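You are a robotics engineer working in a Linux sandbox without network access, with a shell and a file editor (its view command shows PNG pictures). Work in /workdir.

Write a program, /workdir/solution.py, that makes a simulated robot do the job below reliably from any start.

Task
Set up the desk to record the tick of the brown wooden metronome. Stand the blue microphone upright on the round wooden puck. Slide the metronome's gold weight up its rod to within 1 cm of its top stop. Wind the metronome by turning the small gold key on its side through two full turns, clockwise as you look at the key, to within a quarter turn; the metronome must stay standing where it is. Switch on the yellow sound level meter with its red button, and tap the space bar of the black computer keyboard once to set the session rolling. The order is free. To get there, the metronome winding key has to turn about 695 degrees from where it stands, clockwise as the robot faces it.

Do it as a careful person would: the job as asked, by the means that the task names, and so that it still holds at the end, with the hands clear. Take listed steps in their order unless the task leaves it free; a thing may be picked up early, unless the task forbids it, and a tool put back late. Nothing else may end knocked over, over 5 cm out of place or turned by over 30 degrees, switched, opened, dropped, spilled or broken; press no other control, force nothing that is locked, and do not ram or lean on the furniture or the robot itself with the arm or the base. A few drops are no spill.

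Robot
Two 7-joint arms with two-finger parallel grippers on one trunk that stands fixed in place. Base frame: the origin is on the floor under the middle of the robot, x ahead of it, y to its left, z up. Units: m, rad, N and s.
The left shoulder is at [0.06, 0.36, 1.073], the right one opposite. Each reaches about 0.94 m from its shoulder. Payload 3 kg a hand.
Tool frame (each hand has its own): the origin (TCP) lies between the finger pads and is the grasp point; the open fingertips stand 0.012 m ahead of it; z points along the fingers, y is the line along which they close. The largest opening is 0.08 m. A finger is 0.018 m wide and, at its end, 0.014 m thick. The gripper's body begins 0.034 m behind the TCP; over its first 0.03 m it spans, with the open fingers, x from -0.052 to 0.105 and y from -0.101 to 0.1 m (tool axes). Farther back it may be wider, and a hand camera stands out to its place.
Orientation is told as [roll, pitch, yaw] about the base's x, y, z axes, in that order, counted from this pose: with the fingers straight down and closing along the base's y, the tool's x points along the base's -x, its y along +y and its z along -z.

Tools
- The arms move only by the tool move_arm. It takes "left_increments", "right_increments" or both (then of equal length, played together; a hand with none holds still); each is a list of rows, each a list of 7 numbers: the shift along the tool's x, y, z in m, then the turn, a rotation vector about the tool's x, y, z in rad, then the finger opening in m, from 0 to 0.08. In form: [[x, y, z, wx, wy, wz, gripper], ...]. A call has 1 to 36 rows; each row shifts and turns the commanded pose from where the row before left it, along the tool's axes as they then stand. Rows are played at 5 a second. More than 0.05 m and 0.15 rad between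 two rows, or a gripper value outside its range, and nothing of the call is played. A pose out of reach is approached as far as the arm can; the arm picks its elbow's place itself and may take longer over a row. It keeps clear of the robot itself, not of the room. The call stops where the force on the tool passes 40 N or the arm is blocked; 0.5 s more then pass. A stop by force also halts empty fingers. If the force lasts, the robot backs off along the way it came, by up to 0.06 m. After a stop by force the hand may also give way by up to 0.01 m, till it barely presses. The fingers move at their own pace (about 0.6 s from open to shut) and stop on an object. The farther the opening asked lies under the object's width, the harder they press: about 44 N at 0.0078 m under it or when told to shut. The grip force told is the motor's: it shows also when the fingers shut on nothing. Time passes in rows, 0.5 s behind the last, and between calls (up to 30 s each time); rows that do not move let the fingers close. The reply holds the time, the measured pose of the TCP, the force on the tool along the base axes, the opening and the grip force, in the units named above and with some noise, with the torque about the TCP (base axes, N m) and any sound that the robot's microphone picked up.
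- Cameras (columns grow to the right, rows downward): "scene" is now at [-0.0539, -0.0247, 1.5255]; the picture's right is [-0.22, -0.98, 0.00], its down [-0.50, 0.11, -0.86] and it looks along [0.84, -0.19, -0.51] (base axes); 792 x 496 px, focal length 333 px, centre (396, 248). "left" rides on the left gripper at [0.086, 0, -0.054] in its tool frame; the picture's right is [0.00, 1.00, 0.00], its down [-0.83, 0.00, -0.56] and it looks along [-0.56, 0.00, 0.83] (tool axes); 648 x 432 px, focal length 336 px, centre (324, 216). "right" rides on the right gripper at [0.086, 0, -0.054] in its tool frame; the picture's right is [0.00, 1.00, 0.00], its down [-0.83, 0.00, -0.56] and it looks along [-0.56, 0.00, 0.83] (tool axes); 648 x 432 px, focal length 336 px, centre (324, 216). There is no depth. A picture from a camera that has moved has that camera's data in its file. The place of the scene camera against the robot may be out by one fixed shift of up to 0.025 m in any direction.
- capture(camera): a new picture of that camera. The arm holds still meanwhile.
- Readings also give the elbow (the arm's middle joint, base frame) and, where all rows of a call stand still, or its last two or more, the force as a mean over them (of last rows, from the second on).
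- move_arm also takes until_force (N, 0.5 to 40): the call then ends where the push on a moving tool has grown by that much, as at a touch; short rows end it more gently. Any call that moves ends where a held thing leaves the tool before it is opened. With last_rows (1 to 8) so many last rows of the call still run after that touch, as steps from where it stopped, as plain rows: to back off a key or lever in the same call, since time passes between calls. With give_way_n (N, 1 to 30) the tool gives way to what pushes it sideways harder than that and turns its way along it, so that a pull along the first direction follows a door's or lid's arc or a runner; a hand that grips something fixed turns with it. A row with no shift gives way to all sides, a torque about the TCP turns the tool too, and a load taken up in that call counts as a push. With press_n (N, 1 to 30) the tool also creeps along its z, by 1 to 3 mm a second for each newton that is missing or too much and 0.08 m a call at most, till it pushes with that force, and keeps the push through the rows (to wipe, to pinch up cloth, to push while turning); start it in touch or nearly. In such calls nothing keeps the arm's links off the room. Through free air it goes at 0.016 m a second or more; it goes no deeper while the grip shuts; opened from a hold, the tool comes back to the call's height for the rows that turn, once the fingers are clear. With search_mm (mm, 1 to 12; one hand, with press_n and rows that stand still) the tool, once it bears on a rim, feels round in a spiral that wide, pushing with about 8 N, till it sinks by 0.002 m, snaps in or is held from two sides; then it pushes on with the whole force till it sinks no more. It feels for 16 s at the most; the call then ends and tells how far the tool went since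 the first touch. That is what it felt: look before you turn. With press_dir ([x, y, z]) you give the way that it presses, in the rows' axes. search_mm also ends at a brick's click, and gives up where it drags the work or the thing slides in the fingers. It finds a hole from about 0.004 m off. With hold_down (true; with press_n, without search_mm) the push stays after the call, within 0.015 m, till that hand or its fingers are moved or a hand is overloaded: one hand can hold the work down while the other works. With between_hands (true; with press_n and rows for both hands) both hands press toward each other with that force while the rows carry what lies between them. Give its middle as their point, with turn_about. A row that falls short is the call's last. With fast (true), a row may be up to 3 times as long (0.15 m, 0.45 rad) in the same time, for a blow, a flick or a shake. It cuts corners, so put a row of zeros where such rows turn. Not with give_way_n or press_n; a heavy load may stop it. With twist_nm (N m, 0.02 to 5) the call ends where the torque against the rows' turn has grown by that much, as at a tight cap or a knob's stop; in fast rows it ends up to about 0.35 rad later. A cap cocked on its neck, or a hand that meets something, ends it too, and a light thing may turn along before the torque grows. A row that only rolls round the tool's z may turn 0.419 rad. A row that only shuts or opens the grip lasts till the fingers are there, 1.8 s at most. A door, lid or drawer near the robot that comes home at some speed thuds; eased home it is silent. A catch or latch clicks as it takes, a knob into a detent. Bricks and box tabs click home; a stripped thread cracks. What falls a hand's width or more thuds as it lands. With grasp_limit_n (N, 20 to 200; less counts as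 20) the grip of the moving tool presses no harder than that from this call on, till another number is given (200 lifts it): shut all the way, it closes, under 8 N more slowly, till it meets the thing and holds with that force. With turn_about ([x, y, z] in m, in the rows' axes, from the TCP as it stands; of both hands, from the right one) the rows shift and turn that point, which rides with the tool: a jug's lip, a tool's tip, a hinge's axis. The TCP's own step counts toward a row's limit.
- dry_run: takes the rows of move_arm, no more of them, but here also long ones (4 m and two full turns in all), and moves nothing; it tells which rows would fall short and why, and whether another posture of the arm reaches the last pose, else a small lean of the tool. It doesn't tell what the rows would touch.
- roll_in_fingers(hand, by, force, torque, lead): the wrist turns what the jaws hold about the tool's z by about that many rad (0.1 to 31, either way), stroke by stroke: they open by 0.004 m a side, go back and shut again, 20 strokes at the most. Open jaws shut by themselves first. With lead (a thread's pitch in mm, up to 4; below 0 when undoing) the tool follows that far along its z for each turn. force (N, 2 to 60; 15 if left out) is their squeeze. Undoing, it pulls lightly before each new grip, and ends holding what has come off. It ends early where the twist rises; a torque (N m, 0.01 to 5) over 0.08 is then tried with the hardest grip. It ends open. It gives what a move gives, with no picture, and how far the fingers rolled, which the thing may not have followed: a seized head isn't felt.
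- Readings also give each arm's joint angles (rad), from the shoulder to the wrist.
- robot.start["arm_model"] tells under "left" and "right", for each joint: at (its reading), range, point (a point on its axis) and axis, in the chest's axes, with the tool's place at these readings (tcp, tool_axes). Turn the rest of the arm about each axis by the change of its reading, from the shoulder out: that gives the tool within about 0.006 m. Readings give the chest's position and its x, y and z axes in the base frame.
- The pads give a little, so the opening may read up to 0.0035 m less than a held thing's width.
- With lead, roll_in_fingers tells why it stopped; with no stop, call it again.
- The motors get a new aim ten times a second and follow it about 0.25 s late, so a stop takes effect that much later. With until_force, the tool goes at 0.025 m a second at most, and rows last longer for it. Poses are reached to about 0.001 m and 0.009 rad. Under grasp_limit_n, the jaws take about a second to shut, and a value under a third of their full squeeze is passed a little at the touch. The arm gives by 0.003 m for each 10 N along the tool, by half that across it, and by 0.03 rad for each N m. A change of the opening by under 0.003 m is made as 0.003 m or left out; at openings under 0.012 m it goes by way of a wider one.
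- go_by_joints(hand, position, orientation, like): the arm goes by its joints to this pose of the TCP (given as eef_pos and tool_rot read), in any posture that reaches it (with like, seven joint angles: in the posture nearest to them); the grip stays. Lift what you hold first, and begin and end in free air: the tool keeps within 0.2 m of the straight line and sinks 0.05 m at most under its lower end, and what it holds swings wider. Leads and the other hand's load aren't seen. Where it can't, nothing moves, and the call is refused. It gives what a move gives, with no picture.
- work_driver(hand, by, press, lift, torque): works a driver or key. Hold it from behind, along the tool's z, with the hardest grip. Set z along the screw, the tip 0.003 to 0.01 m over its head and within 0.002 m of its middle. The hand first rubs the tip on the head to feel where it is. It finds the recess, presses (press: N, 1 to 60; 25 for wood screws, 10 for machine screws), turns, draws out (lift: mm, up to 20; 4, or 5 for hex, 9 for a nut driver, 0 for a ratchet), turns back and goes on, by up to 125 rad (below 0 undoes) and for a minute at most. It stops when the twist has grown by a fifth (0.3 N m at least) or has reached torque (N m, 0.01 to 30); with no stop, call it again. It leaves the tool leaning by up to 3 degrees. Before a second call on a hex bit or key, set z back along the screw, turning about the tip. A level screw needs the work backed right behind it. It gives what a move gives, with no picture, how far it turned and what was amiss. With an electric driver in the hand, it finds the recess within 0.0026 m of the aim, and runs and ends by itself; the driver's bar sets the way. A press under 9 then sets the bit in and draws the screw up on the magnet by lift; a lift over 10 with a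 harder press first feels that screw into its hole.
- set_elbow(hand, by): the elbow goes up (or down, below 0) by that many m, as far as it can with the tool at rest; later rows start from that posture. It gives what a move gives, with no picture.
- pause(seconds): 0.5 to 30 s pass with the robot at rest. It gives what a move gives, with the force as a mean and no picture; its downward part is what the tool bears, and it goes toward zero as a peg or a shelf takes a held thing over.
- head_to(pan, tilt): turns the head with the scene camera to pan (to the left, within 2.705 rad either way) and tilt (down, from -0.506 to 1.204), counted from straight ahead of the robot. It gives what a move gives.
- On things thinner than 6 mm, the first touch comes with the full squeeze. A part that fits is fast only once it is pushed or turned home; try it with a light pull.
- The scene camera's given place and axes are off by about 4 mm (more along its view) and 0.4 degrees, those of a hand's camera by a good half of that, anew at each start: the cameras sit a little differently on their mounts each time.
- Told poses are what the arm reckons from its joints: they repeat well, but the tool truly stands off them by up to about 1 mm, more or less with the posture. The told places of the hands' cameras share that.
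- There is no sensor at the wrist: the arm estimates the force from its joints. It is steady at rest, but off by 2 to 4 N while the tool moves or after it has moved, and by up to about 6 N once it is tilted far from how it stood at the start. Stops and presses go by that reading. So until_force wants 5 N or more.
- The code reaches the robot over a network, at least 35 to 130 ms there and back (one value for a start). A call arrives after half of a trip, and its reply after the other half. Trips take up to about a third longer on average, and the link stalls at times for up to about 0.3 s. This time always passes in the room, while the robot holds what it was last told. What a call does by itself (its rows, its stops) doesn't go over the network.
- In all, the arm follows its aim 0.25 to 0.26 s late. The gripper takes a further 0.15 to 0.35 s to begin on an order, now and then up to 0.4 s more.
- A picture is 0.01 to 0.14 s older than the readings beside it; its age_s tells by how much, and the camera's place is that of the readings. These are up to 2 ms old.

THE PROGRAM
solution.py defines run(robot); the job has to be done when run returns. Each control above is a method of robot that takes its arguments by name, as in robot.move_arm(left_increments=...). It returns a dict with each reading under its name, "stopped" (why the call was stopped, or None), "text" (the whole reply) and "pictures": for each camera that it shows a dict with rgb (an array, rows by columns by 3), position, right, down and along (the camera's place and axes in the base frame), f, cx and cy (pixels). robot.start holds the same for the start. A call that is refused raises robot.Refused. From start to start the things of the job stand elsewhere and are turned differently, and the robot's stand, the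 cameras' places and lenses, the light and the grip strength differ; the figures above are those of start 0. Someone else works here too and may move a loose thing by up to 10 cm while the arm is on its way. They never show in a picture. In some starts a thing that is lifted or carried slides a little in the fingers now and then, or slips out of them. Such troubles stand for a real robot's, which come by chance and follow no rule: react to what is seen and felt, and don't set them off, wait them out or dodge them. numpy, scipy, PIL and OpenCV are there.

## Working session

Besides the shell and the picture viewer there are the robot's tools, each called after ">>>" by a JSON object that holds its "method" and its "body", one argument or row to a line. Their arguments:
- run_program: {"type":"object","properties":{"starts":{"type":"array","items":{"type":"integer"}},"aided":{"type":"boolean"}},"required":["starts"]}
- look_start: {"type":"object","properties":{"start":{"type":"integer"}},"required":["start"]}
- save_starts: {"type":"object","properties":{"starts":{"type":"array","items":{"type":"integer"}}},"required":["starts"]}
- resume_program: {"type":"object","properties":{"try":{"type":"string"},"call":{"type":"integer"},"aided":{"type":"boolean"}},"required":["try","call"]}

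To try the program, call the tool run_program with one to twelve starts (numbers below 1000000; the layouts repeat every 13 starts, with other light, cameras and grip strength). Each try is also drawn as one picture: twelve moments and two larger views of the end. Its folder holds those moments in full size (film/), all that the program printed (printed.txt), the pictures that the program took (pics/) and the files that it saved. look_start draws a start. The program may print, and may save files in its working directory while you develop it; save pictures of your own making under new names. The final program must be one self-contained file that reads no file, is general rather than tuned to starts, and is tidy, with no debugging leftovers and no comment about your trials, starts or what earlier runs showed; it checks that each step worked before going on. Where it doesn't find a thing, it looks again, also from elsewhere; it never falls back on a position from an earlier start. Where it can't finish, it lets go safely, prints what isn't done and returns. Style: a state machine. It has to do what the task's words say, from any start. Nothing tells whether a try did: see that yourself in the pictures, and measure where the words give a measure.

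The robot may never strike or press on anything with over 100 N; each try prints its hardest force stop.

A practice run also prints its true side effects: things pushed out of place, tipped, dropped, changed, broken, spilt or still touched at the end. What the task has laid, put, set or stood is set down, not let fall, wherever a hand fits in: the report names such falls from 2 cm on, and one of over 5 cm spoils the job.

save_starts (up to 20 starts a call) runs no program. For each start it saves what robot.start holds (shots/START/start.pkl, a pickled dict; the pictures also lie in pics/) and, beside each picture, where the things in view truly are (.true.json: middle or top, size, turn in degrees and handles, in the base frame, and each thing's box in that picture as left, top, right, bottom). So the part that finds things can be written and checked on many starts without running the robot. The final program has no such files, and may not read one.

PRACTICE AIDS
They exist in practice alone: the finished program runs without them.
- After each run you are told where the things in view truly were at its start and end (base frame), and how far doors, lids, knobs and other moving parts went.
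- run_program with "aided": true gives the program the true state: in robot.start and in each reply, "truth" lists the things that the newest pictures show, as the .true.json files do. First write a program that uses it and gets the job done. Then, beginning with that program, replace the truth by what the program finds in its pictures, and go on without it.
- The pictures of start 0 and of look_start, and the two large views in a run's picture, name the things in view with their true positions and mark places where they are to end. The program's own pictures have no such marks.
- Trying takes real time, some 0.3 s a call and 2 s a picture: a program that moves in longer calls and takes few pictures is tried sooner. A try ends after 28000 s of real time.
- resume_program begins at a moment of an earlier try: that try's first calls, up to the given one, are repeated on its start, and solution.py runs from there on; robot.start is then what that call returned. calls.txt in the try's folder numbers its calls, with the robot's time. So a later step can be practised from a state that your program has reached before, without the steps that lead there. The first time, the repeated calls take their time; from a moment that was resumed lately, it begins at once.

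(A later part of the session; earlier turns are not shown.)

View /workdir/v/verify.png

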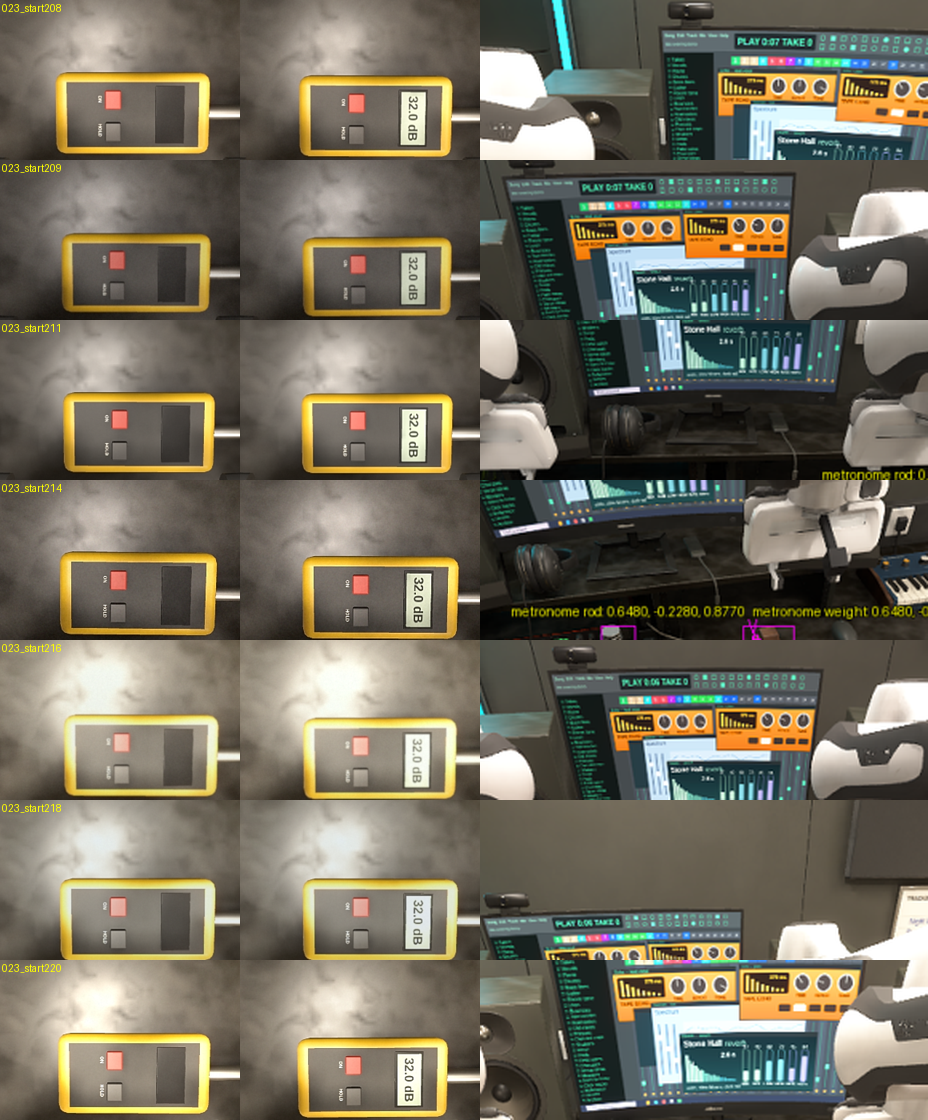

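>>> {"method": "run_program", "body": {
  "starts": [210,212,213,215,217,219]
}}

```text
start 210: the program ran to its end; ended at 326 s after 160 calls; force stops 1, the hardest at 40 N; side effects: none; picture: runs/024_start210/film.png
truly, at the start (base frame, m): ribbon microphone middle [0.74, 0.408, 0.835], turned 83.0 degrees; record rest puck middle [0.87, 0.08, 0.77], turned -90.0 degrees; metronome weight middle [0.75, -0.23, 0.902], slid to 0.04 (shut 0.0, open 0.075); metronome winding key middle [0.679, -0.28, 0.79], turned to 25.0 degrees (shut 0.0, open 360.0); level meter power button middle [0.882, -0.09, 0.791], slid to -0.0 (shut 0.0, open 0.003); space bar middle [0.688, 0.18, 0.784], slid to -0.0 (shut 0.0, open 0.004); metronome rod middle [0.75, -0.23, 0.877], turned to 0.0 degrees (shut 0.0, open 22.0); metronome middle [0.75, -0.269, 0.86], turned 180.0 degrees; right alt key middle [0.687, 0.11, 0.784], slid to -0.0 (shut 0.0, open 0.004); alt key middle [0.689, 0.25, 0.784], slid to -0.0 (shut 0.0, open 0.004); n key middle [0.706, 0.164, 0.784], slid to -0.0 (shut 0.0, open 0.004); b key middle [0.706, 0.182, 0.784], slid to -0.0 (shut 0.0, open 0.004); m key middle [0.706, 0.145, 0.784], slid to -0.0 (shut 0.0, open 0.004); v key middle [0.707, 0.201, 0.784], slid to -0.0 (shut 0.0, open 0.004); function key middle [0.686, 0.087, 0.784], slid to -0.0 (shut 0.0, open 0.004); comma key middle [0.706, 0.126, 0.784], slid to -0.0 (shut 0.0, open 0.004)
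truly, at the end (base frame, m): ribbon microphone middle [0.872, 0.081, 0.856], turned -2.0 degrees; record rest puck middle [0.87, 0.08, 0.77], turned -90.0 degrees; metronome weight middle [0.748, -0.225, 0.932], slid to 0.0708 (shut 0.0, open 0.075); metronome winding key middle [0.678, -0.278, 0.79], turned to 729.1 degrees (shut 0.0, open 360.0); level meter power button middle [0.882, -0.09, 0.791], slid to -0.0 (shut 0.0, open 0.003); space bar middle [0.688, 0.18, 0.784], slid to -0.0 (shut 0.0, open 0.004); metronome rod middle [0.747, -0.226, 0.877], turned to -0.1 degrees (shut 0.0, open 22.0); control key middle [0.689, 0.297, 0.784], slid to -0.0 (shut 0.0, open 0.004); system key middle [0.689, 0.274, 0.784], slid to -0.0 (shut 0.0, open 0.004); alt key middle [0.689, 0.25, 0.784], slid to -0.0 (shut 0.0, open 0.004); shift key middle [0.708, 0.288, 0.784], slid to -0.0 (shut 0.0, open 0.004); z key middle [0.707, 0.257, 0.784], slid to -0.0 (shut 0.0, open 0.004); metronome middle [0.749, -0.265, 0.86], turned -178.0 degrees; x key middle [0.707, 0.238, 0.784], slid to -0.0 (shut 0.0, open 0.004); caps key middle [0.727, 0.292, 0.784], slid to -0.0 (shut 0.0, open 0.004); a key middle [0.726, 0.266, 0.784], slid to -0.0 (shut 0.0, open 0.004)
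truly, parts that move: metronome weight slides from 0 (shut) to 75 (open) mm: 40 at the start, 39.9 to 71 on the way, 70.8 at the end; metronome winding key turns from 0 (shut) to 360 (open) degrees: 25 at the start, 24.7 to 729.1 on the way, 729.1 at the end; level meter power button slides from 0 (shut) to 3 (open) mm: -0 at the start, -0 to -0 on the way, -0 at the end; space bar slides from 0 (shut) to 4 (open) mm: -0 at the start, -0 to 3.2 on the way, -0 at the end; metronome rod turns from 0 (shut) to 22 (open) degrees: 0 at the start, -0.1 to 0.6 on the way, -0.1 at the end; right alt key slides from 0 (shut) to 4 (open) mm: -0 at the start, -0 to -0 on the way, -0 at the end; alt key slides from 0 (shut) to 4 (open) mm: -0 at the start, -0 to -0 on the way, -0 at the end; n key slides from 0 (shut) to 4 (open) mm: -0 at the start, -0 to -0 on the way, -0 at the end
Setback in standing the microphone on the puck: the left hand was stopped in row 5 (left hand): the held thing left the tool; the commanded pose is now the measured one
The desk is set up.

start 212: the program ran to its end; ended at 245 s after 122 calls; force stops 0; side effects: none; picture: runs/024_start212/film.png
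truly, at the start (base frame, m): ribbon microphone middle [0.793, 0.218, 0.835], turned -168.0 degrees; record rest puck middle [0.77, 0.08, 0.77], turned -90.0 degrees; metronome weight middle [0.65, -0.23, 0.902], slid to 0.04 (shut 0.0, open 0.075); metronome winding key middle [0.579, -0.28, 0.79], turned to 25.0 degrees (shut 0.0, open 360.0); level meter power button middle [0.782, -0.09, 0.791], slid to -0.0 (shut 0.0, open 0.003); space bar middle [0.588, 0.18, 0.784], slid to -0.0 (shut 0.0, open 0.004); metronome rod middle [0.65, -0.23, 0.877], turned to 0.0 degrees (shut 0.0, open 22.0); metronome middle [0.65, -0.269, 0.86], turned 180.0 degrees; n key middle [0.606, 0.164, 0.784], slid to -0.0 (shut 0.0, open 0.004); m key middle [0.606, 0.145, 0.784], slid to -0.0 (shut 0.0, open 0.004); j key middle [0.625, 0.154, 0.784], slid to -0.0 (shut 0.0, open 0.004); b key middle [0.606, 0.182, 0.784], slid to -0.0 (shut 0.0, open 0.004); h key middle [0.625, 0.173, 0.784], slid to -0.0 (shut 0.0, open 0.004); k key middle [0.624, 0.135, 0.784], slid to -0.0 (shut 0.0, open 0.004); comma key middle [0.606, 0.126, 0.784], slid to -0.0 (shut 0.0, open 0.004); u key middle [0.643, 0.159, 0.784], slid to -0.0 (shut 0.0, open 0.004)
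truly, at the end (base frame, m): ribbon microphone middle [0.772, 0.081, 0.855], turned -178.0 degrees; record rest puck middle [0.77, 0.08, 0.77], turned -90.0 degrees; metronome weight middle [0.648, -0.227, 0.934], slid to 0.0719 (shut 0.0, open 0.075); metronome winding key middle [0.579, -0.28, 0.79], turned to 730.1 degrees (shut 0.0, open 360.0); level meter power button middle [0.782, -0.09, 0.791], slid to -0.0 (shut 0.0, open 0.003); space bar middle [0.588, 0.18, 0.784], slid to -0.0 (shut 0.0, open 0.004); metronome rod middle [0.648, -0.227, 0.877], turned to 0.0 degrees (shut 0.0, open 22.0); metronome middle [0.65, -0.266, 0.86], turned -178.0 degrees; control key middle [0.589, 0.297, 0.784], slid to -0.0 (shut 0.0, open 0.004); system key middle [0.589, 0.274, 0.784], slid to -0.0 (shut 0.0, open 0.004); shift key middle [0.608, 0.288, 0.784], slid to -0.0 (shut 0.0, open 0.004); alt key middle [0.589, 0.25, 0.784], slid to -0.0 (shut 0.0, open 0.004); caps key middle [0.627, 0.292, 0.784], slid to -0.0 (shut 0.0, open 0.004); z key middle [0.607, 0.257, 0.784], slid to -0.0 (shut 0.0, open 0.004); a key middle [0.626, 0.266, 0.784], slid to -0.0 (shut 0.0, open 0.004); tab key middle [0.645, 0.294, 0.784], slid to -0.0 (shut 0.0, open 0.004)
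truly, parts that move: metronome weight slides from 0 (shut) to 75 (open) mm: 40 at the start, 40 to 72.3 on the way, 71.9 at the end; metronome winding key turns from 0 (shut) to 360 (open) degrees: 25 at the start, 25 to 730.1 on the way, 730.1 at the end; level meter power button slides from 0 (shut) to 3 (open) mm: -0 at the start, -0 to -0 on the way, -0 at the end; space bar slides from 0 (shut) to 4 (open) mm: -0 at the start, -0 to -0 on the way, -0 at the end; metronome rod turns from 0 (shut) to 22 (open) degrees: 0 at the start, -0.1 to 0.6 on the way, 0 at the end; n key slides from 0 (shut) to 4 (open) mm: -0 at the start, -0 to -0 on the way, -0 at the end; m key slides from 0 (shut) to 4 (open) mm: -0 at the start, -0 to -0 on the way, -0 at the end; j key slides from 0 (shut) to 4 (open) mm: -0 at the start, -0 to -0 on the way, -0 at the end
The desk is set up.

start 213: the program ran to its end; ended at 242 s after 122 calls; force stops 0; side effects: none; picture: runs/024_start213/film.png
truly, at the start (base frame, m): ribbon microphone middle [0.771, 0.17, 0.835], turned -4.0 degrees; record rest puck middle [0.783, 0.032, 0.77], turned 92.0 degrees; metronome weight middle [0.65, -0.23, 0.902], slid to 0.04 (shut 0.0, open 0.075); metronome winding key middle [0.579, -0.28, 0.79], turned to 25.0 degrees (shut 0.0, open 360.0); level meter power button middle [0.782, -0.09, 0.791], slid to -0.0 (shut 0.0, open 0.003); space bar middle [0.588, 0.18, 0.784], slid to -0.0 (shut 0.0, open 0.004); metronome rod middle [0.65, -0.23, 0.877], turned to 0.0 degrees (shut 0.0, open 22.0); metronome middle [0.65, -0.269, 0.86], turned 180.0 degrees; keypad enter key middle [0.593, -0.103, 0.784], slid to -0.0 (shut 0.0, open 0.004); keypad period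 key middle [0.584, -0.084, 0.784], slid to -0.0 (shut 0.0, open 0.004); keypad plus key middle [0.63, -0.103, 0.784], slid to -0.0 (shut 0.0, open 0.004); keypad three key middle [0.603, -0.084, 0.784], slid to -0.0 (shut 0.0, open 0.004); keypad six key middle [0.621, -0.084, 0.784], slid to -0.0 (shut 0.0, open 0.004); keypad minus key middle [0.658, -0.104, 0.784], slid to -0.0 (shut 0.0, open 0.004); keypad two key middle [0.603, -0.065, 0.784], slid to -0.0 (shut 0.0, open 0.004); keypad zero key middle [0.584, -0.056, 0.784], slid to -0.0 (shut 0.0, open 0.004)
truly, at the end (base frame, m): ribbon microphone middle [0.785, 0.033, 0.856], turned -14.0 degrees; record rest puck middle [0.783, 0.032, 0.77], turned 92.0 degrees; metronome weight middle [0.649, -0.228, 0.933], slid to 0.0717 (shut 0.0, open 0.075); metronome winding key middle [0.581, -0.282, 0.79], turned to 730.8 degrees (shut 0.0, open 360.0); level meter power button middle [0.782, -0.09, 0.791], slid to -0.0 (shut 0.0, open 0.003); space bar middle [0.588, 0.18, 0.784], slid to -0.0 (shut 0.0, open 0.004); metronome rod middle [0.649, -0.228, 0.877], turned to -0.0 degrees (shut 0.0, open 22.0); metronome middle [0.651, -0.267, 0.86], turned -177.0 degrees; control key middle [0.589, 0.297, 0.784], slid to -0.0 (shut 0.0, open 0.004); system key middle [0.589, 0.274, 0.784], slid to -0.0 (shut 0.0, open 0.004); shift key middle [0.608, 0.288, 0.784], slid to -0.0 (shut 0.0, open 0.004); alt key middle [0.589, 0.25, 0.784], slid to -0.0 (shut 0.0, open 0.004); caps key middle [0.627, 0.292, 0.784], slid to -0.0 (shut 0.0, open 0.004); z key middle [0.607, 0.257, 0.784], slid to -0.0 (shut 0.0, open 0.004); a key middle [0.626, 0.266, 0.784], slid to -0.0 (shut 0.0, open 0.004); tab key middle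 [0.645, 0.294, 0.784], slid to -0.0 (shut 0.0, open 0.004)
truly, parts that move: metronome weight slides from 0 (shut) to 75 (open) mm: 40 at the start, 39.9 to 72.1 on the way, 71.7 at the end; metronome winding key turns from 0 (shut) to 360 (open) degrees: 25 at the start, 25 to 730.8 on the way, 730.8 at the end; level meter power button slides from 0 (shut) to 3 (open) mm: -0 at the start, -0 to -0 on the way, -0 at the end; space bar slides from 0 (shut) to 4 (open) mm: -0 at the start, -0 to -0 on the way, -0 at the end; metronome rod turns from 0 (shut) to 22 (open) degrees: 0 at the start, -0.7 to 0.1 on the way, -0 at the end; keypad enter key slides from 0 (shut) to 4 (open) mm: -0 at the start, -0 to -0 on the way, -0 at the end; keypad period key slides from 0 (shut) to 4 (open) mm: -0 at the start, -0 to -0 on the way, -0 at the end; keypad plus key slides from 0 (shut) to 4 (open) mm: -0 at the start, -0 to -0 on the way, -0 at the end
The desk is set up.

start 215: the program ran to its end; ended at 234 s after 122 calls; force stops 0; side effects: none; picture: runs/024_start215/film.png
truly, at the start (base frame, m): ribbon microphone middle [0.79, 0.388, 0.835], turned 78.0 degrees; record rest puck middle [0.77, 0.08, 0.77], turned -90.0 degrees; metronome weight middle [0.65, -0.23, 0.902], slid to 0.04 (shut 0.0, open 0.075); metronome winding key middle [0.579, -0.28, 0.79], turned to 25.0 degrees (shut 0.0, open 360.0); level meter power button middle [0.782, -0.09, 0.791], slid to -0.0 (shut 0.0, open 0.003); space bar middle [0.588, 0.18, 0.784], slid to -0.0 (shut 0.0, open 0.004); metronome rod middle [0.65, -0.23, 0.877], turned to 0.0 degrees (shut 0.0, open 22.0); metronome middle [0.65, -0.269, 0.86], turned 180.0 degrees; right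 alt key middle [0.587, 0.11, 0.784], slid to -0.0 (shut 0.0, open 0.004); function key middle [0.586, 0.087, 0.784], slid to -0.0 (shut 0.0, open 0.004); m key middle [0.606, 0.145, 0.784], slid to -0.0 (shut 0.0, open 0.004); comma key middle [0.606, 0.126, 0.784], slid to -0.0 (shut 0.0, open 0.004); n key middle [0.606, 0.164, 0.784], slid to -0.0 (shut 0.0, open 0.004); period key middle [0.605, 0.108, 0.784], slid to -0.0 (shut 0.0, open 0.004); b key middle [0.606, 0.183, 0.784], slid to -0.0 (shut 0.0, open 0.004); menu key middle [0.586, 0.064, 0.784], slid to -0.0 (shut 0.0, open 0.004)
truly, at the end (base frame, m): ribbon microphone middle [0.771, 0.08, 0.855], turned 55.0 degrees; record rest puck middle [0.77, 0.08, 0.77], turned -90.0 degrees; metronome weight middle [0.645, -0.228, 0.933], slid to 0.0718 (shut 0.0, open 0.075); metronome winding key middle [0.578, -0.283, 0.79], turned to 729.8 degrees (shut 0.0, open 360.0); level meter power button middle [0.782, -0.09, 0.791], slid to -0.0 (shut 0.0, open 0.003); space bar middle [0.588, 0.18, 0.784], slid to -0.0 (shut 0.0, open 0.004); metronome rod middle [0.645, -0.228, 0.877], turned to -0.0 degrees (shut 0.0, open 22.0); metronome middle [0.648, -0.267, 0.86], turned -176.0 degrees; control key middle [0.589, 0.297, 0.784], slid to -0.0 (shut 0.0, open 0.004); system key middle [0.589, 0.274, 0.784], slid to -0.0 (shut 0.0, open 0.004); shift key middle [0.608, 0.288, 0.784], slid to -0.0 (shut 0.0, open 0.004); alt key middle [0.589, 0.251, 0.784], slid to -0.0 (shut 0.0, open 0.004); caps key middle [0.627, 0.292, 0.784], slid to -0.0 (shut 0.0, open 0.004); z key middle [0.607, 0.257, 0.784], slid to -0.0 (shut 0.0, open 0.004); a key middle [0.626, 0.266, 0.784], slid to -0.0 (shut 0.0, open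 0.004); tab key middle [0.645, 0.294, 0.784], slid to -0.0 (shut 0.0, open 0.004)
truly, parts that move: metronome weight slides from 0 (shut) to 75 (open) mm: 40 at the start, 40 to 72.2 on the way, 71.8 at the end; metronome winding key turns from 0 (shut) to 360 (open) degrees: 25 at the start, 25 to 729.8 on the way, 729.8 at the end; level meter power button slides from 0 (shut) to 3 (open) mm: -0 at the start, -0 to -0 on the way, -0 at the end; space bar slides from 0 (shut) to 4 (open) mm: -0 at the start, -0 to -0 on the way, -0 at the end; metronome rod turns from 0 (shut) to 22 (open) degrees: 0 at the start, 0 to 0.2 on the way, -0 at the end; right alt key slides from 0 (shut) to 4 (open) mm: -0 at the start, -0 to -0 on the way, -0 at the end; function key slides from 0 (shut) to 4 (open) mm: -0 at the start, -0 to -0 on the way, -0 at the end; m key slides from 0 (shut) to 4 (open) mm: -0 at the start, -0 to -0 on the way, -0 at the end
The desk is set up.

start 217: the program ran to its end; ended at 238 s after 122 calls; force stops 0; side effects: none; picture: runs/024_start217/film.png
truly, at the start (base frame, m): ribbon microphone middle [0.8, 0.211, 0.835], turned -93.0 degrees; record rest puck middle [0.82, 0.03, 0.77], turned -90.0 degrees; metronome weight middle [0.7, -0.28, 0.902], slid to 0.04 (shut 0.0, open 0.075); metronome winding key middle [0.629, -0.33, 0.79], turned to 25.0 degrees (shut 0.0, open 360.0); level meter power button middle [0.832, -0.14, 0.791], slid to -0.0 (shut 0.0, open 0.003); space bar middle [0.638, 0.13, 0.784], slid to -0.0 (shut 0.0, open 0.004); metronome rod middle [0.7, -0.28, 0.877], turned to 0.0 degrees (shut 0.0, open 22.0); alt key middle [0.639, 0.2, 0.784], slid to -0.0 (shut 0.0, open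 0.004); system key middle [0.639, 0.224, 0.784], slid to -0.0 (shut 0.0, open 0.004); z key middle [0.657, 0.207, 0.784], slid to -0.0 (shut 0.0, open 0.004); x key middle [0.657, 0.189, 0.784], slid to -0.0 (shut 0.0, open 0.004); shift key middle [0.658, 0.238, 0.784], slid to -0.0 (shut 0.0, open 0.004); control key middle [0.639, 0.247, 0.784], slid to -0.0 (shut 0.0, open 0.004); a key middle [0.676, 0.216, 0.784], slid to -0.0 (shut 0.0, open 0.004); s key middle [0.676, 0.198, 0.784], slid to -0.0 (shut 0.0, open 0.004); c key middle [0.657, 0.17, 0.784], slid to -0.0 (shut 0.0, open 0.004)
truly, at the end (base frame, m): ribbon microphone middle [0.821, 0.031, 0.856], turned -104.0 degrees; record rest puck middle [0.82, 0.03, 0.77], turned -90.0 degrees; metronome weight middle [0.7, -0.275, 0.933], slid to 0.0715 (shut 0.0, open 0.075); metronome winding key middle [0.63, -0.326, 0.79], turned to 728.9 degrees (shut 0.0, open 360.0); level meter power button middle [0.832, -0.14, 0.791], slid to -0.0 (shut 0.0, open 0.003); space bar middle [0.638, 0.13, 0.784], slid to -0.0 (shut 0.0, open 0.004); metronome rod middle [0.7, -0.275, 0.877], turned to 0.0 degrees (shut 0.0, open 22.0); control key middle [0.639, 0.247, 0.784], slid to -0.0 (shut 0.0, open 0.004); metronome middle [0.7, -0.314, 0.86], turned -180.0 degrees; system key middle [0.639, 0.224, 0.784], slid to -0.0 (shut 0.0, open 0.004); shift key middle [0.658, 0.238, 0.784], slid to -0.0 (shut 0.0, open 0.004); alt key middle [0.639, 0.2, 0.784], slid to -0.0 (shut 0.0, open 0.004); caps key middle [0.677, 0.242, 0.784], slid to -0.0 (shut 0.0, open 0.004); z key middle [0.657, 0.207, 0.784], slid to -0.0 (shut 0.0, open 0.004); a key middle [0.676, 0.216, 0.784], slid to -0.0 (shut 0.0, open 0.004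); tab key middle [0.695, 0.244, 0.784], slid to -0.0 (shut 0.0, open 0.004)
truly, parts that move: metronome weight slides from 0 (shut) to 75 (open) mm: 40 at the start, 40 to 71.8 on the way, 71.5 at the end; metronome winding key turns from 0 (shut) to 360 (open) degrees: 25 at the start, 24.7 to 728.9 on the way, 728.9 at the end; level meter power button slides from 0 (shut) to 3 (open) mm: -0 at the start, -0 to -0 on the way, -0 at the end; space bar slides from 0 (shut) to 4 (open) mm: -0 at the start, -0 to -0 on the way, -0 at the end; metronome rod turns from 0 (shut) to 22 (open) degrees: 0 at the start, -0.2 to 0.1 on the way, 0 at the end; alt key slides from 0 (shut) to 4 (open) mm: -0 at the start, -0 to -0 on the way, -0 at the end; system key slides from 0 (shut) to 4 (open) mm: -0 at the start, -0 to -0 on the way, -0 at the end; z key slides from 0 (shut) to 4 (open) mm: -0 at the start, -0 to -0 on the way, -0 at the end
The desk is set up.

start 219: the program ran to its end; ended at 240 s after 122 calls; force stops 0; side effects: none; picture: runs/024_start219/film.png
truly, at the start (base frame, m): ribbon microphone middle [0.837, 0.349, 0.835], turned 13.0 degrees; record rest puck middle [0.862, 0.023, 0.77], turned 85.0 degrees; metronome weight middle [0.7, -0.28, 0.902], slid to 0.04 (shut 0.0, open 0.075); metronome winding key middle [0.629, -0.33, 0.79], turned to 25.0 degrees (shut 0.0, open 360.0); level meter power button middle [0.832, -0.14, 0.791], slid to -0.0 (shut 0.0, open 0.003); space bar middle [0.638, 0.13, 0.784], slid to -0.0 (shut 0.0, open 0.004); pop filter middle [0.569, 0.703, 1.114], turned to 0.0 degrees (shut 0.0, open 50.0); metronome rod middle [0.7, -0.28, 0.877], turned to 0.0 degrees (shut 0.0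, open 22.0); vocal microphone middle [0.651, 0.725, 1.1], turned -90.0 degrees; metronome middle [0.7, -0.319, 0.86], turned 180.0 degrees; left shield wing middle [0.541, 0.906, 1.044], turned to 0.0 degrees (shut 0.0, open 45.0); keypad enter key middle [0.643, -0.152, 0.784], slid to -0.0 (shut 0.0, open 0.004); keypad period key middle [0.634, -0.134, 0.784], slid to -0.0 (shut 0.0, open 0.004); keypad three key middle [0.653, -0.134, 0.784], slid to -0.0 (shut 0.0, open 0.004); keypad plus key middle [0.68, -0.153, 0.784], slid to -0.0 (shut 0.0, open 0.004); keypad six key middle [0.671, -0.134, 0.784], slid to -0.0 (shut 0.0, open 0.004)
truly, at the end (base frame, m): ribbon microphone middle [0.858, 0.026, 0.855], turned -9.0 degrees; record rest puck middle [0.862, 0.023, 0.77], turned 84.0 degrees; metronome weight middle [0.699, -0.277, 0.933], slid to 0.0718 (shut 0.0, open 0.075); metronome winding key middle [0.629, -0.329, 0.79], turned to 728.3 degrees (shut 0.0, open 360.0); level meter power button middle [0.832, -0.14, 0.791], slid to -0.0 (shut 0.0, open 0.003); space bar middle [0.638, 0.13, 0.784], slid to -0.0 (shut 0.0, open 0.004); metronome rod middle [0.699, -0.277, 0.877], turned to -0.1 degrees (shut 0.0, open 22.0); control key middle [0.639, 0.247, 0.784], slid to -0.0 (shut 0.0, open 0.004); metronome middle [0.7, -0.316, 0.86], turned -179.0 degrees; system key middle [0.639, 0.224, 0.784], slid to -0.0 (shut 0.0, open 0.004); shift key middle [0.658, 0.238, 0.784], slid to -0.0 (shut 0.0, open 0.004); caps key middle [0.677, 0.242, 0.784], slid to -0.0 (shut 0.0, open 0.004); alt key middle [0.639, 0.201, 0.784], slid to -0.0 (shut 0.0, open 0.004); z key middle [0.657, 0.207, 0.784], slid to -0.0 (shut 0.0, open 0.004); tab key middle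 [0.695, 0.244, 0.784], slid to -0.0 (shut 0.0, open 0.004); a key middle [0.676, 0.216, 0.784], slid to -0.0 (shut 0.0, open 0.004)
truly, parts that move: metronome weight slides from 0 (shut) to 75 (open) mm: 40 at the start, 39.9 to 72.3 on the way, 71.8 at the end; metronome winding key turns from 0 (shut) to 360 (open) degrees: 25 at the start, 25 to 728.3 on the way, 728.3 at the end; level meter power button slides from 0 (shut) to 3 (open) mm: -0 at the start, -0 to -0 on the way, -0 at the end; space bar slides from 0 (shut) to 4 (open) mm: -0 at the start, -0 to -0 on the way, -0 at the end; pop filter turns from 0 (shut) to 50 (open) degrees: 0 at the start, 0 to 0 on the way, 0 at the end; metronome rod turns from 0 (shut) to 22 (open) degrees: 0 at the start, -0.1 to 0.4 on the way, -0.1 at the end; left shield wing turns from 0 (shut) to 45 (open) degrees: 0 at the start, 0 to 0 on the way, 0 at the end; keypad enter key slides from 0 (shut) to 4 (open) mm: -0 at the start, -0 to -0 on the way, -0 at the end
The desk is set up.
```

```bash
cd /workdir && sed -n '100,160p' runs/024_start210/calls.txt | tr '\n' ';'; cat > solution.py <<'EOF'
def run(robot):
    print(robot.start.get("stopped"))
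    print("\n".join(l for l in robot.start["text"].split("\n") if not l.startswith(("right_", "chest", "head")))[:1500])
EOF
```

```text
100 202.7 s move_arm;101 204.1 s move_arm;102 204.1 s capture;103 205.3 s capture;104 205.4 s capture;105 210.9 s move_arm;106 210.9 s capture;107 215.2 s move_arm;108 215.2 s capture;109 219.0 s move_arm;110 220.8 s move_arm;111 222.6 s move_arm;112 230.3 s move_arm;113 231.9 s move_arm;114 237.1 s move_arm;115 238.8 s move_arm;116 240.8 s move_arm;117 242.9 s move_arm;118 246.5 s move_arm;119 250.3 s move_arm;120 250.3 s capture;121 255.3 s move_arm;122 255.3 s capture;123 259.2 s move_arm;124 261.1 s move_arm;125 262.9 s move_arm;126 269.4 s move_arm;127 269.5 s capture;128 273.0 s move_arm;129 273.0 s capture;130 277.3 s move_arm;131 277.4 s capture;132 277.8 s capture;133 279.4 s move_arm;134 279.4 s capture;135 282.3 s move_arm;136 282.3 s capture;137 282.7 s capture;138 282.8 s capture;139 285.9 s move_arm;140 287.7 s move_arm;141 289.7 s move_arm;142 291.8 s move_arm;143 294.8 s move_arm;144 296.1 s move_arm;145 296.2 s capture;146 297.2 s capture;147 297.3 s capture;148 301.0 s move_arm;149 301.1 s capture;150 304.2 s move_arm;151 305.7 s move_arm;152 307.1 s move_arm;153 307.2 s capture;154 311.4 s move_arm;155 313.4 s move_arm;156 313.4 s capture;157 317.3 s move_arm;158 320.0 s move_arm;159 322.4 s move_arm;160 325.5 s move_arm;
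```

View /workdir/runs/024_start210/film.png

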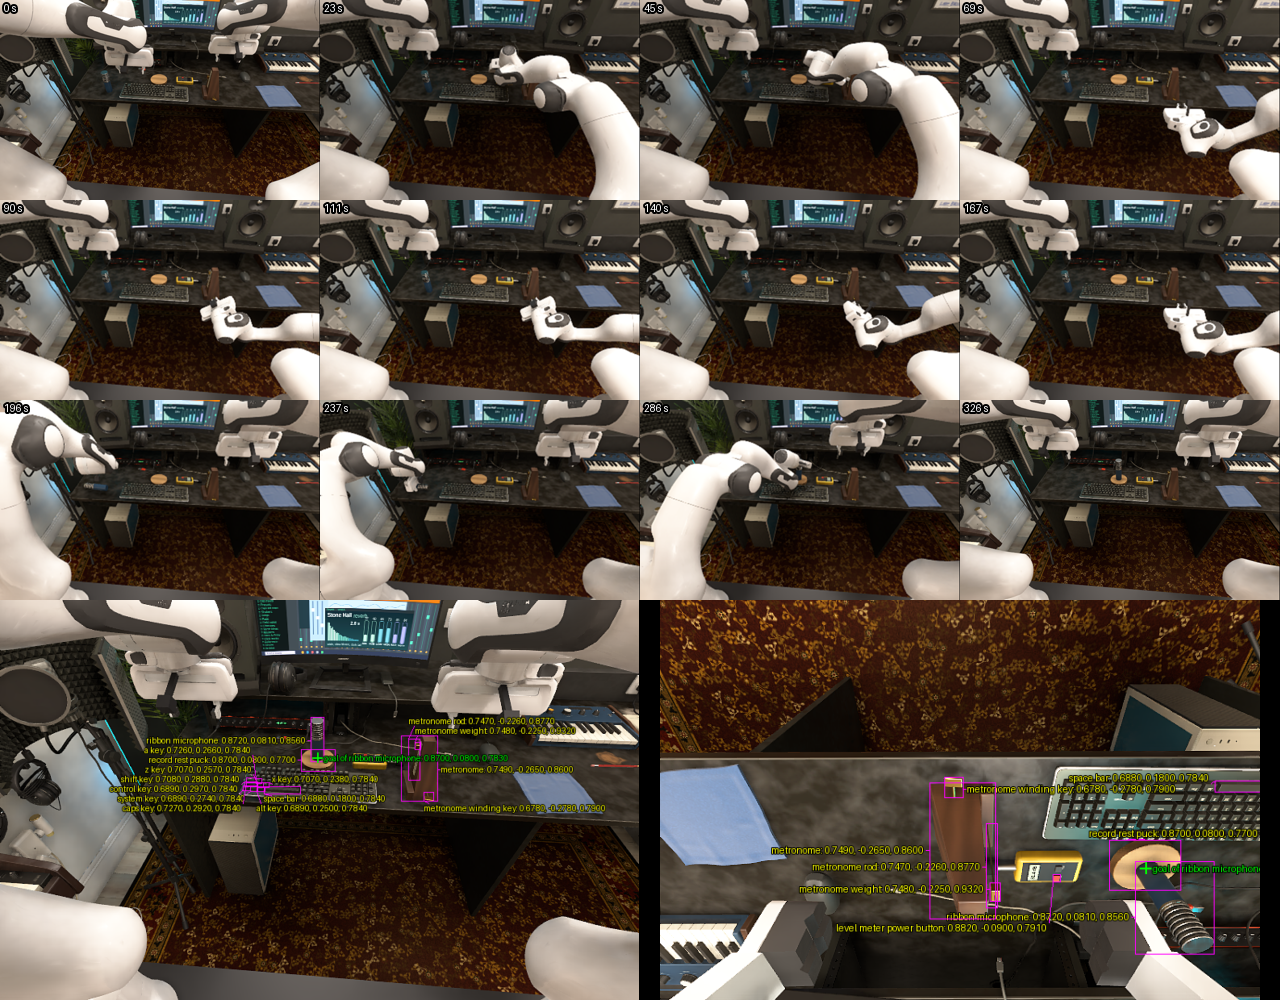

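>>> {"method": "resume_program", "body": {
  "try": "024_start210",
  "call": 158
}}

```text
start 210: the program ran to its end; ended at 320 s after 0 calls; force stops 1, the hardest at 40 N; side effects: kbd space is still touched; picture: runs/025_start210/film.png
truly, at the start (base frame, m): ribbon microphone middle [0.74, 0.408, 0.835], turned 83.0 degrees; record rest puck middle [0.87, 0.08, 0.77], turned -90.0 degrees; metronome weight middle [0.75, -0.23, 0.902], slid to 0.04 (shut 0.0, open 0.075); metronome winding key middle [0.679, -0.28, 0.79], turned to 25.0 degrees (shut 0.0, open 360.0); level meter power button middle [0.882, -0.09, 0.791], slid to -0.0 (shut 0.0, open 0.003); space bar middle [0.688, 0.18, 0.784], slid to -0.0 (shut 0.0, open 0.004); metronome rod middle [0.75, -0.23, 0.877], turned to 0.0 degrees (shut 0.0, open 22.0); metronome middle [0.75, -0.269, 0.86], turned 180.0 degrees; right alt key middle [0.687, 0.11, 0.784], slid to -0.0 (shut 0.0, open 0.004); alt key middle [0.689, 0.25, 0.784], slid to -0.0 (shut 0.0, open 0.004); n key middle [0.706, 0.164, 0.784], slid to -0.0 (shut 0.0, open 0.004); b key middle [0.706, 0.182, 0.784], slid to -0.0 (shut 0.0, open 0.004); m key middle [0.706, 0.145, 0.784], slid to -0.0 (shut 0.0, open 0.004); v key middle [0.707, 0.201, 0.784], slid to -0.0 (shut 0.0, open 0.004); function key middle [0.686, 0.087, 0.784], slid to -0.0 (shut 0.0, open 0.004); comma key middle [0.706, 0.126, 0.784], slid to -0.0 (shut 0.0, open 0.004)
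truly, at the end (base frame, m): ribbon microphone middle [0.872, 0.081, 0.856], turned -2.0 degrees; record rest puck middle [0.87, 0.08, 0.77], turned -90.0 degrees; metronome weight middle [0.748, -0.225, 0.932], slid to 0.0708 (shut 0.0, open 0.075); metronome winding key middle [0.678, -0.278, 0.79], turned to 729.1 degrees (shut 0.0, open 360.0); level meter power button middle [0.882, -0.09, 0.791], slid to -0.0 (shut 0.0, open 0.003); space bar middle [0.688, 0.18, 0.781], slid to 0.0034 (shut 0.0, open 0.004); b key middle [0.706, 0.182, 0.784], slid to -0.0 (shut 0.0, open 0.004); n key middle [0.706, 0.164, 0.784], slid to -0.0 (shut 0.0, open 0.004); v key middle [0.707, 0.201, 0.784], slid to -0.0 (shut 0.0, open 0.004); m key middle [0.706, 0.145, 0.784], slid to -0.0 (shut 0.0, open 0.004); h key middle [0.725, 0.173, 0.784], slid to -0.0 (shut 0.0, open 0.004); g key middle [0.725, 0.191, 0.784], slid to -0.0 (shut 0.0, open 0.004); c key middle [0.707, 0.22, 0.784], slid to -0.0 (shut 0.0, open 0.004); j key middle [0.725, 0.154, 0.784], slid to -0.0 (shut 0.0, open 0.004); f key middle [0.726, 0.21, 0.784], slid to -0.0 (shut 0.0, open 0.004); comma key middle [0.706, 0.126, 0.784], slid to -0.0 (shut 0.0, open 0.004)
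truly, parts that move: metronome weight slides from 0 (shut) to 75 (open) mm: 40 at the start, 39.9 to 71 on the way, 70.8 at the end; metronome winding key turns from 0 (shut) to 360 (open) degrees: 25 at the start, 24.7 to 729.1 on the way, 729.1 at the end; level meter power button slides from 0 (shut) to 3 (open) mm: -0 at the start, -0 to -0 on the way, -0 at the end; space bar slides from 0 (shut) to 4 (open) mm: -0 at the start, -0 to 3.4 on the way, 3.4 at the end; metronome rod turns from 0 (shut) to 22 (open) degrees: 0 at the start, -0.1 to 0.6 on the way, -0.1 at the end; right alt key slides from 0 (shut) to 4 (open) mm: -0 at the start, -0 to -0 on the way, -0 at the end; alt key slides from 0 (shut) to 4 (open) mm: -0 at the start, -0 to -0 on the way, -0 at the end; n key slides from 0 (shut) to 4 (open) mm: -0 at the start, -0 to -0 on the way, -0 at the end
stopped in row 11 (left hand): the force on the tool passed its limit at 40 N (the readings are from after the stop); the commanded pose is now the measured one
t: 320.0
left_eef_pos: [0.6816, 0.1814, 0.7979]
left_tool_rot: [-0.005, -0.004, -0.014]
left_force: [0.7, -0.6, 3.0]
left_torque: [0.17, 0.0, 0.06]
left_gripper_width: 0.0
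left_grasp_force: 0.0
left_joint angles: [0.019, 0.71, 0.272, 1.815, -0.288, 0.651, 0.443]
left_elbow: [0.3261, 0.333, 1.2611]
left joints allow a turn about the tool's z of: [4.538, -2.269]
heard: click
stops so far: 1, the hardest at 40 N
stopped in row 11 (left hand): the force on the tool passed its limit at 40 N (the readings are from after the stop); the commanded pose is now the measured one
```

```bash
cd /workdir && cat > solution.py <<'EOF'
import numpy as np, time
def run(robot):
    out = open("bars.txt", "w")
    z0 = robot.start["left_eef_pos"][2]
    r = robot.start
    rng = np.random.default_rng(0)
    row = lambda dz: [0, 0, dz, 0, 0, 0, 0.0]
    variants = {"A": ([row(0.0018)] * 10 + [row(-0.012)] * 2, 2),
                "B": ([row(0.0018)] * 10 + [row(-0.004)] * 5, 5),
                "C": ([row(0.0018)] * 10 + [row(0)] + [row(-0.012)] * 2, 2)}
    for k in range(50):
        for name, (rows, last) in variants.items():
            time.sleep(rng.uniform(0, 0.1))
            t0 = r["t"]
            r = robot.move_arm(left_increments=rows, until_force=7.0, last_rows=last)
            extra = [l for l in r["text"].split("\n") if not l.startswith(("left", "right", "chest", "head", "t:", "stops"))]
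            print(name, k, round(r["t"] - t0, 1), round(r["left_eef_pos"][2] - z0, 4), r["left_force"], extra, file=out, flush=True)
            r = robot.move_arm(left_increments=[row(r["left_eef_pos"][2] - z0 + rng.uniform(-3e-4, 3e-4))] + [row(0)] * 2)
EOF
```

```text
(no output)
```

>>> {"method": "resume_program", "body": {
  "try": "024_start210",
  "call": 157
}}

```text
start 210: the program ran to its end; ended at 1040 s after 300 calls; force stops 1, the hardest at 40 N; side effects: none; picture: runs/026_start210/film.png
truly, at the start (base frame, m): ribbon microphone middle [0.74, 0.408, 0.835], turned 83.0 degrees; record rest puck middle [0.87, 0.08, 0.77], turned -90.0 degrees; metronome weight middle [0.75, -0.23, 0.902], slid to 0.04 (shut 0.0, open 0.075); metronome winding key middle [0.679, -0.28, 0.79], turned to 25.0 degrees (shut 0.0, open 360.0); level meter power button middle [0.882, -0.09, 0.791], slid to -0.0 (shut 0.0, open 0.003); space bar middle [0.688, 0.18, 0.784], slid to -0.0 (shut 0.0, open 0.004); metronome rod middle [0.75, -0.23, 0.877], turned to 0.0 degrees (shut 0.0, open 22.0); metronome middle [0.75, -0.269, 0.86], turned 180.0 degrees; right alt key middle [0.687, 0.11, 0.784], slid to -0.0 (shut 0.0, open 0.004); alt key middle [0.689, 0.25, 0.784], slid to -0.0 (shut 0.0, open 0.004); n key middle [0.706, 0.164, 0.784], slid to -0.0 (shut 0.0, open 0.004); b key middle [0.706, 0.182, 0.784], slid to -0.0 (shut 0.0, open 0.004); m key middle [0.706, 0.145, 0.784], slid to -0.0 (shut 0.0, open 0.004); v key middle [0.707, 0.201, 0.784], slid to -0.0 (shut 0.0, open 0.004); function key middle [0.686, 0.087, 0.784], slid to -0.0 (shut 0.0, open 0.004); comma key middle [0.706, 0.126, 0.784], slid to -0.0 (shut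 0.0, open 0.004)
truly, at the end (base frame, m): ribbon microphone middle [0.872, 0.081, 0.856], turned -2.0 degrees; record rest puck middle [0.87, 0.08, 0.77], turned -90.0 degrees; metronome weight middle [0.748, -0.225, 0.932], slid to 0.0708 (shut 0.0, open 0.075); metronome winding key middle [0.678, -0.278, 0.79], turned to 729.1 degrees (shut 0.0, open 360.0); level meter power button middle [0.882, -0.09, 0.791], slid to -0.0 (shut 0.0, open 0.003); space bar middle [0.688, 0.18, 0.784], slid to -0.0 (shut 0.0, open 0.004); b key middle [0.706, 0.182, 0.784], slid to -0.0 (shut 0.0, open 0.004); n key middle [0.706, 0.164, 0.784], slid to -0.0 (shut 0.0, open 0.004); v key middle [0.707, 0.201, 0.784], slid to -0.0 (shut 0.0, open 0.004); m key middle [0.706, 0.145, 0.784], slid to -0.0 (shut 0.0, open 0.004); h key middle [0.725, 0.173, 0.784], slid to -0.0 (shut 0.0, open 0.004); g key middle [0.725, 0.191, 0.784], slid to -0.0 (shut 0.0, open 0.004); c key middle [0.707, 0.22, 0.784], slid to -0.0 (shut 0.0, open 0.004); j key middle [0.725, 0.154, 0.784], slid to -0.0 (shut 0.0, open 0.004); f key middle [0.726, 0.21, 0.784], slid to -0.0 (shut 0.0, open 0.004); comma key middle [0.706, 0.126, 0.784], slid to -0.0 (shut 0.0, open 0.004)
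truly, parts that move: metronome weight slides from 0 (shut) to 75 (open) mm: 40 at the start, 39.9 to 71 on the way, 70.8 at the end; metronome winding key turns from 0 (shut) to 360 (open) degrees: 25 at the start, 24.7 to 729.1 on the way, 729.1 at the end; level meter power button slides from 0 (shut) to 3 (open) mm: -0 at the start, -0 to -0 on the way, -0 at the end; space bar slides from 0 (shut) to 4 (open) mm: -0 at the start, -0 to 3.3 on the way, -0 at the end; metronome rod turns from 0 (shut) to 22 (open) degrees: 0 at the start, -0.1 to 0.6 on the way, -0.1 at the end; right alt key slides from 0 (shut) to 4 (open) mm: -0 at the start, -0 to -0 on the way, -0 at the end; alt key slides from 0 (shut) to 4 (open) mm: -0 at the start, -0 to -0 on the way, -0 at the end; n key slides from 0 (shut) to 4 (open) mm: -0 at the start, -0 to -0 on the way, -0 at the end
```

```bash
cd /workdir/runs/026_start210 && grep -n "40 N" bars.txt | cut -c1-400; for v in A B C; do echo $v; grep "^$v" bars.txt | cut -d'[' -f3- | sed 's/[0-9]\+\.[0-9]\+/#/g' | sort | uniq -c | sort -rn | cut -c1-330; done; head -6 bars.txt | cut -c1-300
```

```text
121:A 40 2.6 -0.0159 [-0.5, -0.4, 3.1] ['heard: click', 'stopped in row 11 (left hand): the force on the tool passed its limit at 40 N (the readings are from after the stop); the commanded pose is now the measured one']
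A
     46 'heard: click']
      3 'a touch in row 11; it went on from row 12', 'heard: click']
      1 'heard: click', 'stopped in row 11 (left hand): the force on the tool passed its limit at 40 N (the readings are from after the stop); the commanded pose is now the measured one']
B
     47 'heard: click']
      3 'a touch in row 11; it went on from row 12', 'heard: click']
C
     38 'heard: click']
      9 'a touch in row 12; it went on from row 13', 'heard: click']
      3 'a touch in row 11; it went on from row 12', 'heard: click']
A 0 3.6 0.0061 [0.6, -1.8, -0.5] ['heard: click']
B 0 3.6 0.0021 [0.7, -0.5, -0.1] ['heard: click']
C 0 3.8 0.0063 [-0.6, -0.7, -0.1] ['heard: click']
A 1 3.6 0.0059 [0.4, -0.8, 1.0] ['heard: click']
B 1 3.7 0.0016 [-0.4, -0.5, 0.6] ['heard: click']
C 1 3.8 0.0058 [-1.6, -0.2, 0.1] ['heard: click']
```

```bash
cd /workdir && cat > solution.py <<'EOF'
import numpy as np, time
def run(robot):
    out = open("bars.txt", "w")
    z0 = robot.start["left_eef_pos"][2]
    r = robot.start
    rng = np.random.default_rng(0)
    row = lambda dz: [0, 0, dz, 0, 0, 0, 0.0]
    def go(name, k, rows, last):
        nonlocal r
        time.sleep(rng.uniform(0, 0.1))
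        t0 = r["t"]
        r = robot.move_arm(left_increments=rows, **({"until_force": 7.0, "last_rows": last} if last else {}))
        extra = [l for l in r["text"].split("\n") if not l.startswith(("left", "right", "chest", "head", "t:", "stops"))]
        print(name, k, round(r["t"] - t0, 1), round(r["left_eef_pos"][2] - z0, 4), r["left_force"], extra, file=out, flush=True)
    def home():
        nonlocal r
        r = robot.move_arm(left_increments=[row(r["left_eef_pos"][2] - z0 + rng.uniform(-3e-4, 3e-4))] + [row(0)] * 2)
    go("S", 0, [row(0.0025)] * 4 + [row(0)], 0)
    for k in range(16):
        go("S", 10.5 + k / 2, [row(0.0005), row(0)], 0)
    home()
    lift = [row(-0.012)] * 2
    variants = {"D": [row(0.0036)] * 5 + [row(0)] + lift,
                "A": [row(0.0018)] * 10 + lift,
                "F": [row(0.002)] * 7 + [row(0.0007)] * 5 + lift}
    for k in range(150):
        for name, rows in variants.items():
            go(name, k, rows, 2)
            home()
EOF
```

```text
(no output)
```

>>> {"method": "resume_program", "body": {
  "try": "024_start210",
  "call": 157
}}

```text
start 210: the program ran to its end; ended at 2402 s after 918 calls; force stops 4, the hardest at 40 N; side effects: none; picture: runs/027_start210/film.png
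truly, at the start (base frame, m): ribbon microphone middle [0.74, 0.408, 0.835], turned 83.0 degrees; record rest puck middle [0.87, 0.08, 0.77], turned -90.0 degrees; metronome weight middle [0.75, -0.23, 0.902], slid to 0.04 (shut 0.0, open 0.075); metronome winding key middle [0.679, -0.28, 0.79], turned to 25.0 degrees (shut 0.0, open 360.0); level meter power button middle [0.882, -0.09, 0.791], slid to -0.0 (shut 0.0, open 0.003); space bar middle [0.688, 0.18, 0.784], slid to -0.0 (shut 0.0, open 0.004); metronome rod middle [0.75, -0.23, 0.877], turned to 0.0 degrees (shut 0.0, open 22.0); metronome middle [0.75, -0.269, 0.86], turned 180.0 degrees; right alt key middle [0.687, 0.11, 0.784], slid to -0.0 (shut 0.0, open 0.004); alt key middle [0.689, 0.25, 0.784], slid to -0.0 (shut 0.0, open 0.004); n key middle [0.706, 0.164, 0.784], slid to -0.0 (shut 0.0, open 0.004); b key middle [0.706, 0.182, 0.784], slid to -0.0 (shut 0.0, open 0.004); m key middle [0.706, 0.145, 0.784], slid to -0.0 (shut 0.0, open 0.004); v key middle [0.707, 0.201, 0.784], slid to -0.0 (shut 0.0, open 0.004); function key middle [0.686, 0.087, 0.784], slid to -0.0 (shut 0.0, open 0.004); comma key middle [0.706, 0.126, 0.784], slid to -0.0 (shut 0.0, open 0.004)
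truly, at the end (base frame, m): ribbon microphone middle [0.872, 0.081, 0.856], turned -2.0 degrees; record rest puck middle [0.87, 0.08, 0.77], turned -90.0 degrees; metronome weight middle [0.748, -0.225, 0.932], slid to 0.0708 (shut 0.0, open 0.075); metronome winding key middle [0.678, -0.278, 0.79], turned to 729.1 degrees (shut 0.0, open 360.0); level meter power button middle [0.882, -0.09, 0.791], slid to -0.0 (shut 0.0, open 0.003); space bar middle [0.688, 0.18, 0.784], slid to -0.0 (shut 0.0, open 0.004); b key middle [0.706, 0.182, 0.784], slid to -0.0 (shut 0.0, open 0.004); n key middle [0.706, 0.164, 0.784], slid to -0.0 (shut 0.0, open 0.004); v key middle [0.707, 0.201, 0.784], slid to -0.0 (shut 0.0, open 0.004); m key middle [0.706, 0.145, 0.784], slid to -0.0 (shut 0.0, open 0.004); h key middle [0.725, 0.173, 0.784], slid to -0.0 (shut 0.0, open 0.004); g key middle [0.725, 0.191, 0.784], slid to -0.0 (shut 0.0, open 0.004); c key middle [0.707, 0.22, 0.784], slid to -0.0 (shut 0.0, open 0.004); j key middle [0.725, 0.154, 0.784], slid to -0.0 (shut 0.0, open 0.004); f key middle [0.726, 0.21, 0.784], slid to -0.0 (shut 0.0, open 0.004); comma key middle [0.706, 0.126, 0.784], slid to -0.0 (shut 0.0, open 0.004)
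truly, parts that move: metronome weight slides from 0 (shut) to 75 (open) mm: 40 at the start, 40 to 70.8 on the way, 70.8 at the end; metronome winding key turns from 0 (shut) to 360 (open) degrees: 25 at the start, 25 to 729.1 on the way, 729.1 at the end; level meter power button slides from 0 (shut) to 3 (open) mm: -0 at the start, -0 to -0 on the way, -0 at the end; space bar slides from 0 (shut) to 4 (open) mm: -0 at the start, -0 to 3.6 on the way, -0 at the end; metronome rod turns from 0 (shut) to 22 (open) degrees: 0 at the start, 0 to 0 on the way, 0 at the end; right alt key slides from 0 (shut) to 4 (open) mm: -0 at the start, -0 to -0 on the way, -0 at the end; alt key slides from 0 (shut) to 4 (open) mm: -0 at the start, -0 to -0 on the way, -0 at the end; n key slides from 0 (shut) to 4 (open) mm: -0 at the start, -0 to -0 on the way, -0 at the end
```

```bash
cd /workdir/runs/027_start210 && grep "^S" bars.txt | cut -c1-100; for v in D A F; do echo $v; grep "^$v" bars.txt | cut -d'[' -f3- | sort | uniq -c | sort -rn | cut -c1-200; done
```

```text
S 0 1.6 -0.0095 [-1.2, -0.5, 2.9] []
S 10.5 1.0 -0.0105 [0.1, 0.4, 1.9] []
S 11.0 1.0 -0.0105 [0.1, 0.4, 1.7] []
S 11.5 0.9 -0.0114 [-0.3, -0.7, 2.5] []
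S 12.0 1.1 -0.0114 [-0.3, -0.8, 2.4] []
S 12.5 1.0 -0.0123 [-0.9, -0.7, 3.3] []
S 13.0 1.0 -0.0123 [-0.7, -0.7, 3.2] []
S 13.5 1.1 -0.0132 [-0.5, -0.2, 3.6] []
S 14.0 1.0 -0.0132 [-0.3, -0.3, 3.5] []
S 14.5 1.0 -0.0142 [-1.2, -0.8, 3.3] []
S 15.0 1.1 -0.0148 [-0.6, -0.1, 3.9] ['heard: click']
S 15.5 0.9 -0.0148 [-0.6, 0.0, 3.9] []
S 16.0 1.1 -0.0156 [0.7, 0.4, 3.3] []
S 16.5 1.0 -0.0155 [0.5, 0.4, 3.2] []
S 17.0 1.0 -0.0163 [1.6, -0.1, 3.9] []
S 17.5 1.0 -0.0163 [1.3, 0.2, 5.3] []
S 18.0 1.0 -0.0163 [1.2, 0.2, 5.2] []
D
    102 'heard: click']
     37 'a touch in row 7; it went on from row 8', 'heard: click']
      7 'a touch in row 6; it went on from row 7', 'heard: click']
      4 'heard: click', 'stopped in row 7 (left hand): the force on the tool passed its limit at 40 N (the readings are from after the stop); the commanded pose is now the measured one']
A
    128 'heard: click']
     22 'a touch in row 11; it went on from row 12', 'heard: click']
F
    146 'heard: click']
      3 'a touch in row 13; it went on from row 14', 'heard: click']
      1 'a touch in row 11; it went on from row 13', 'heard: click']
```

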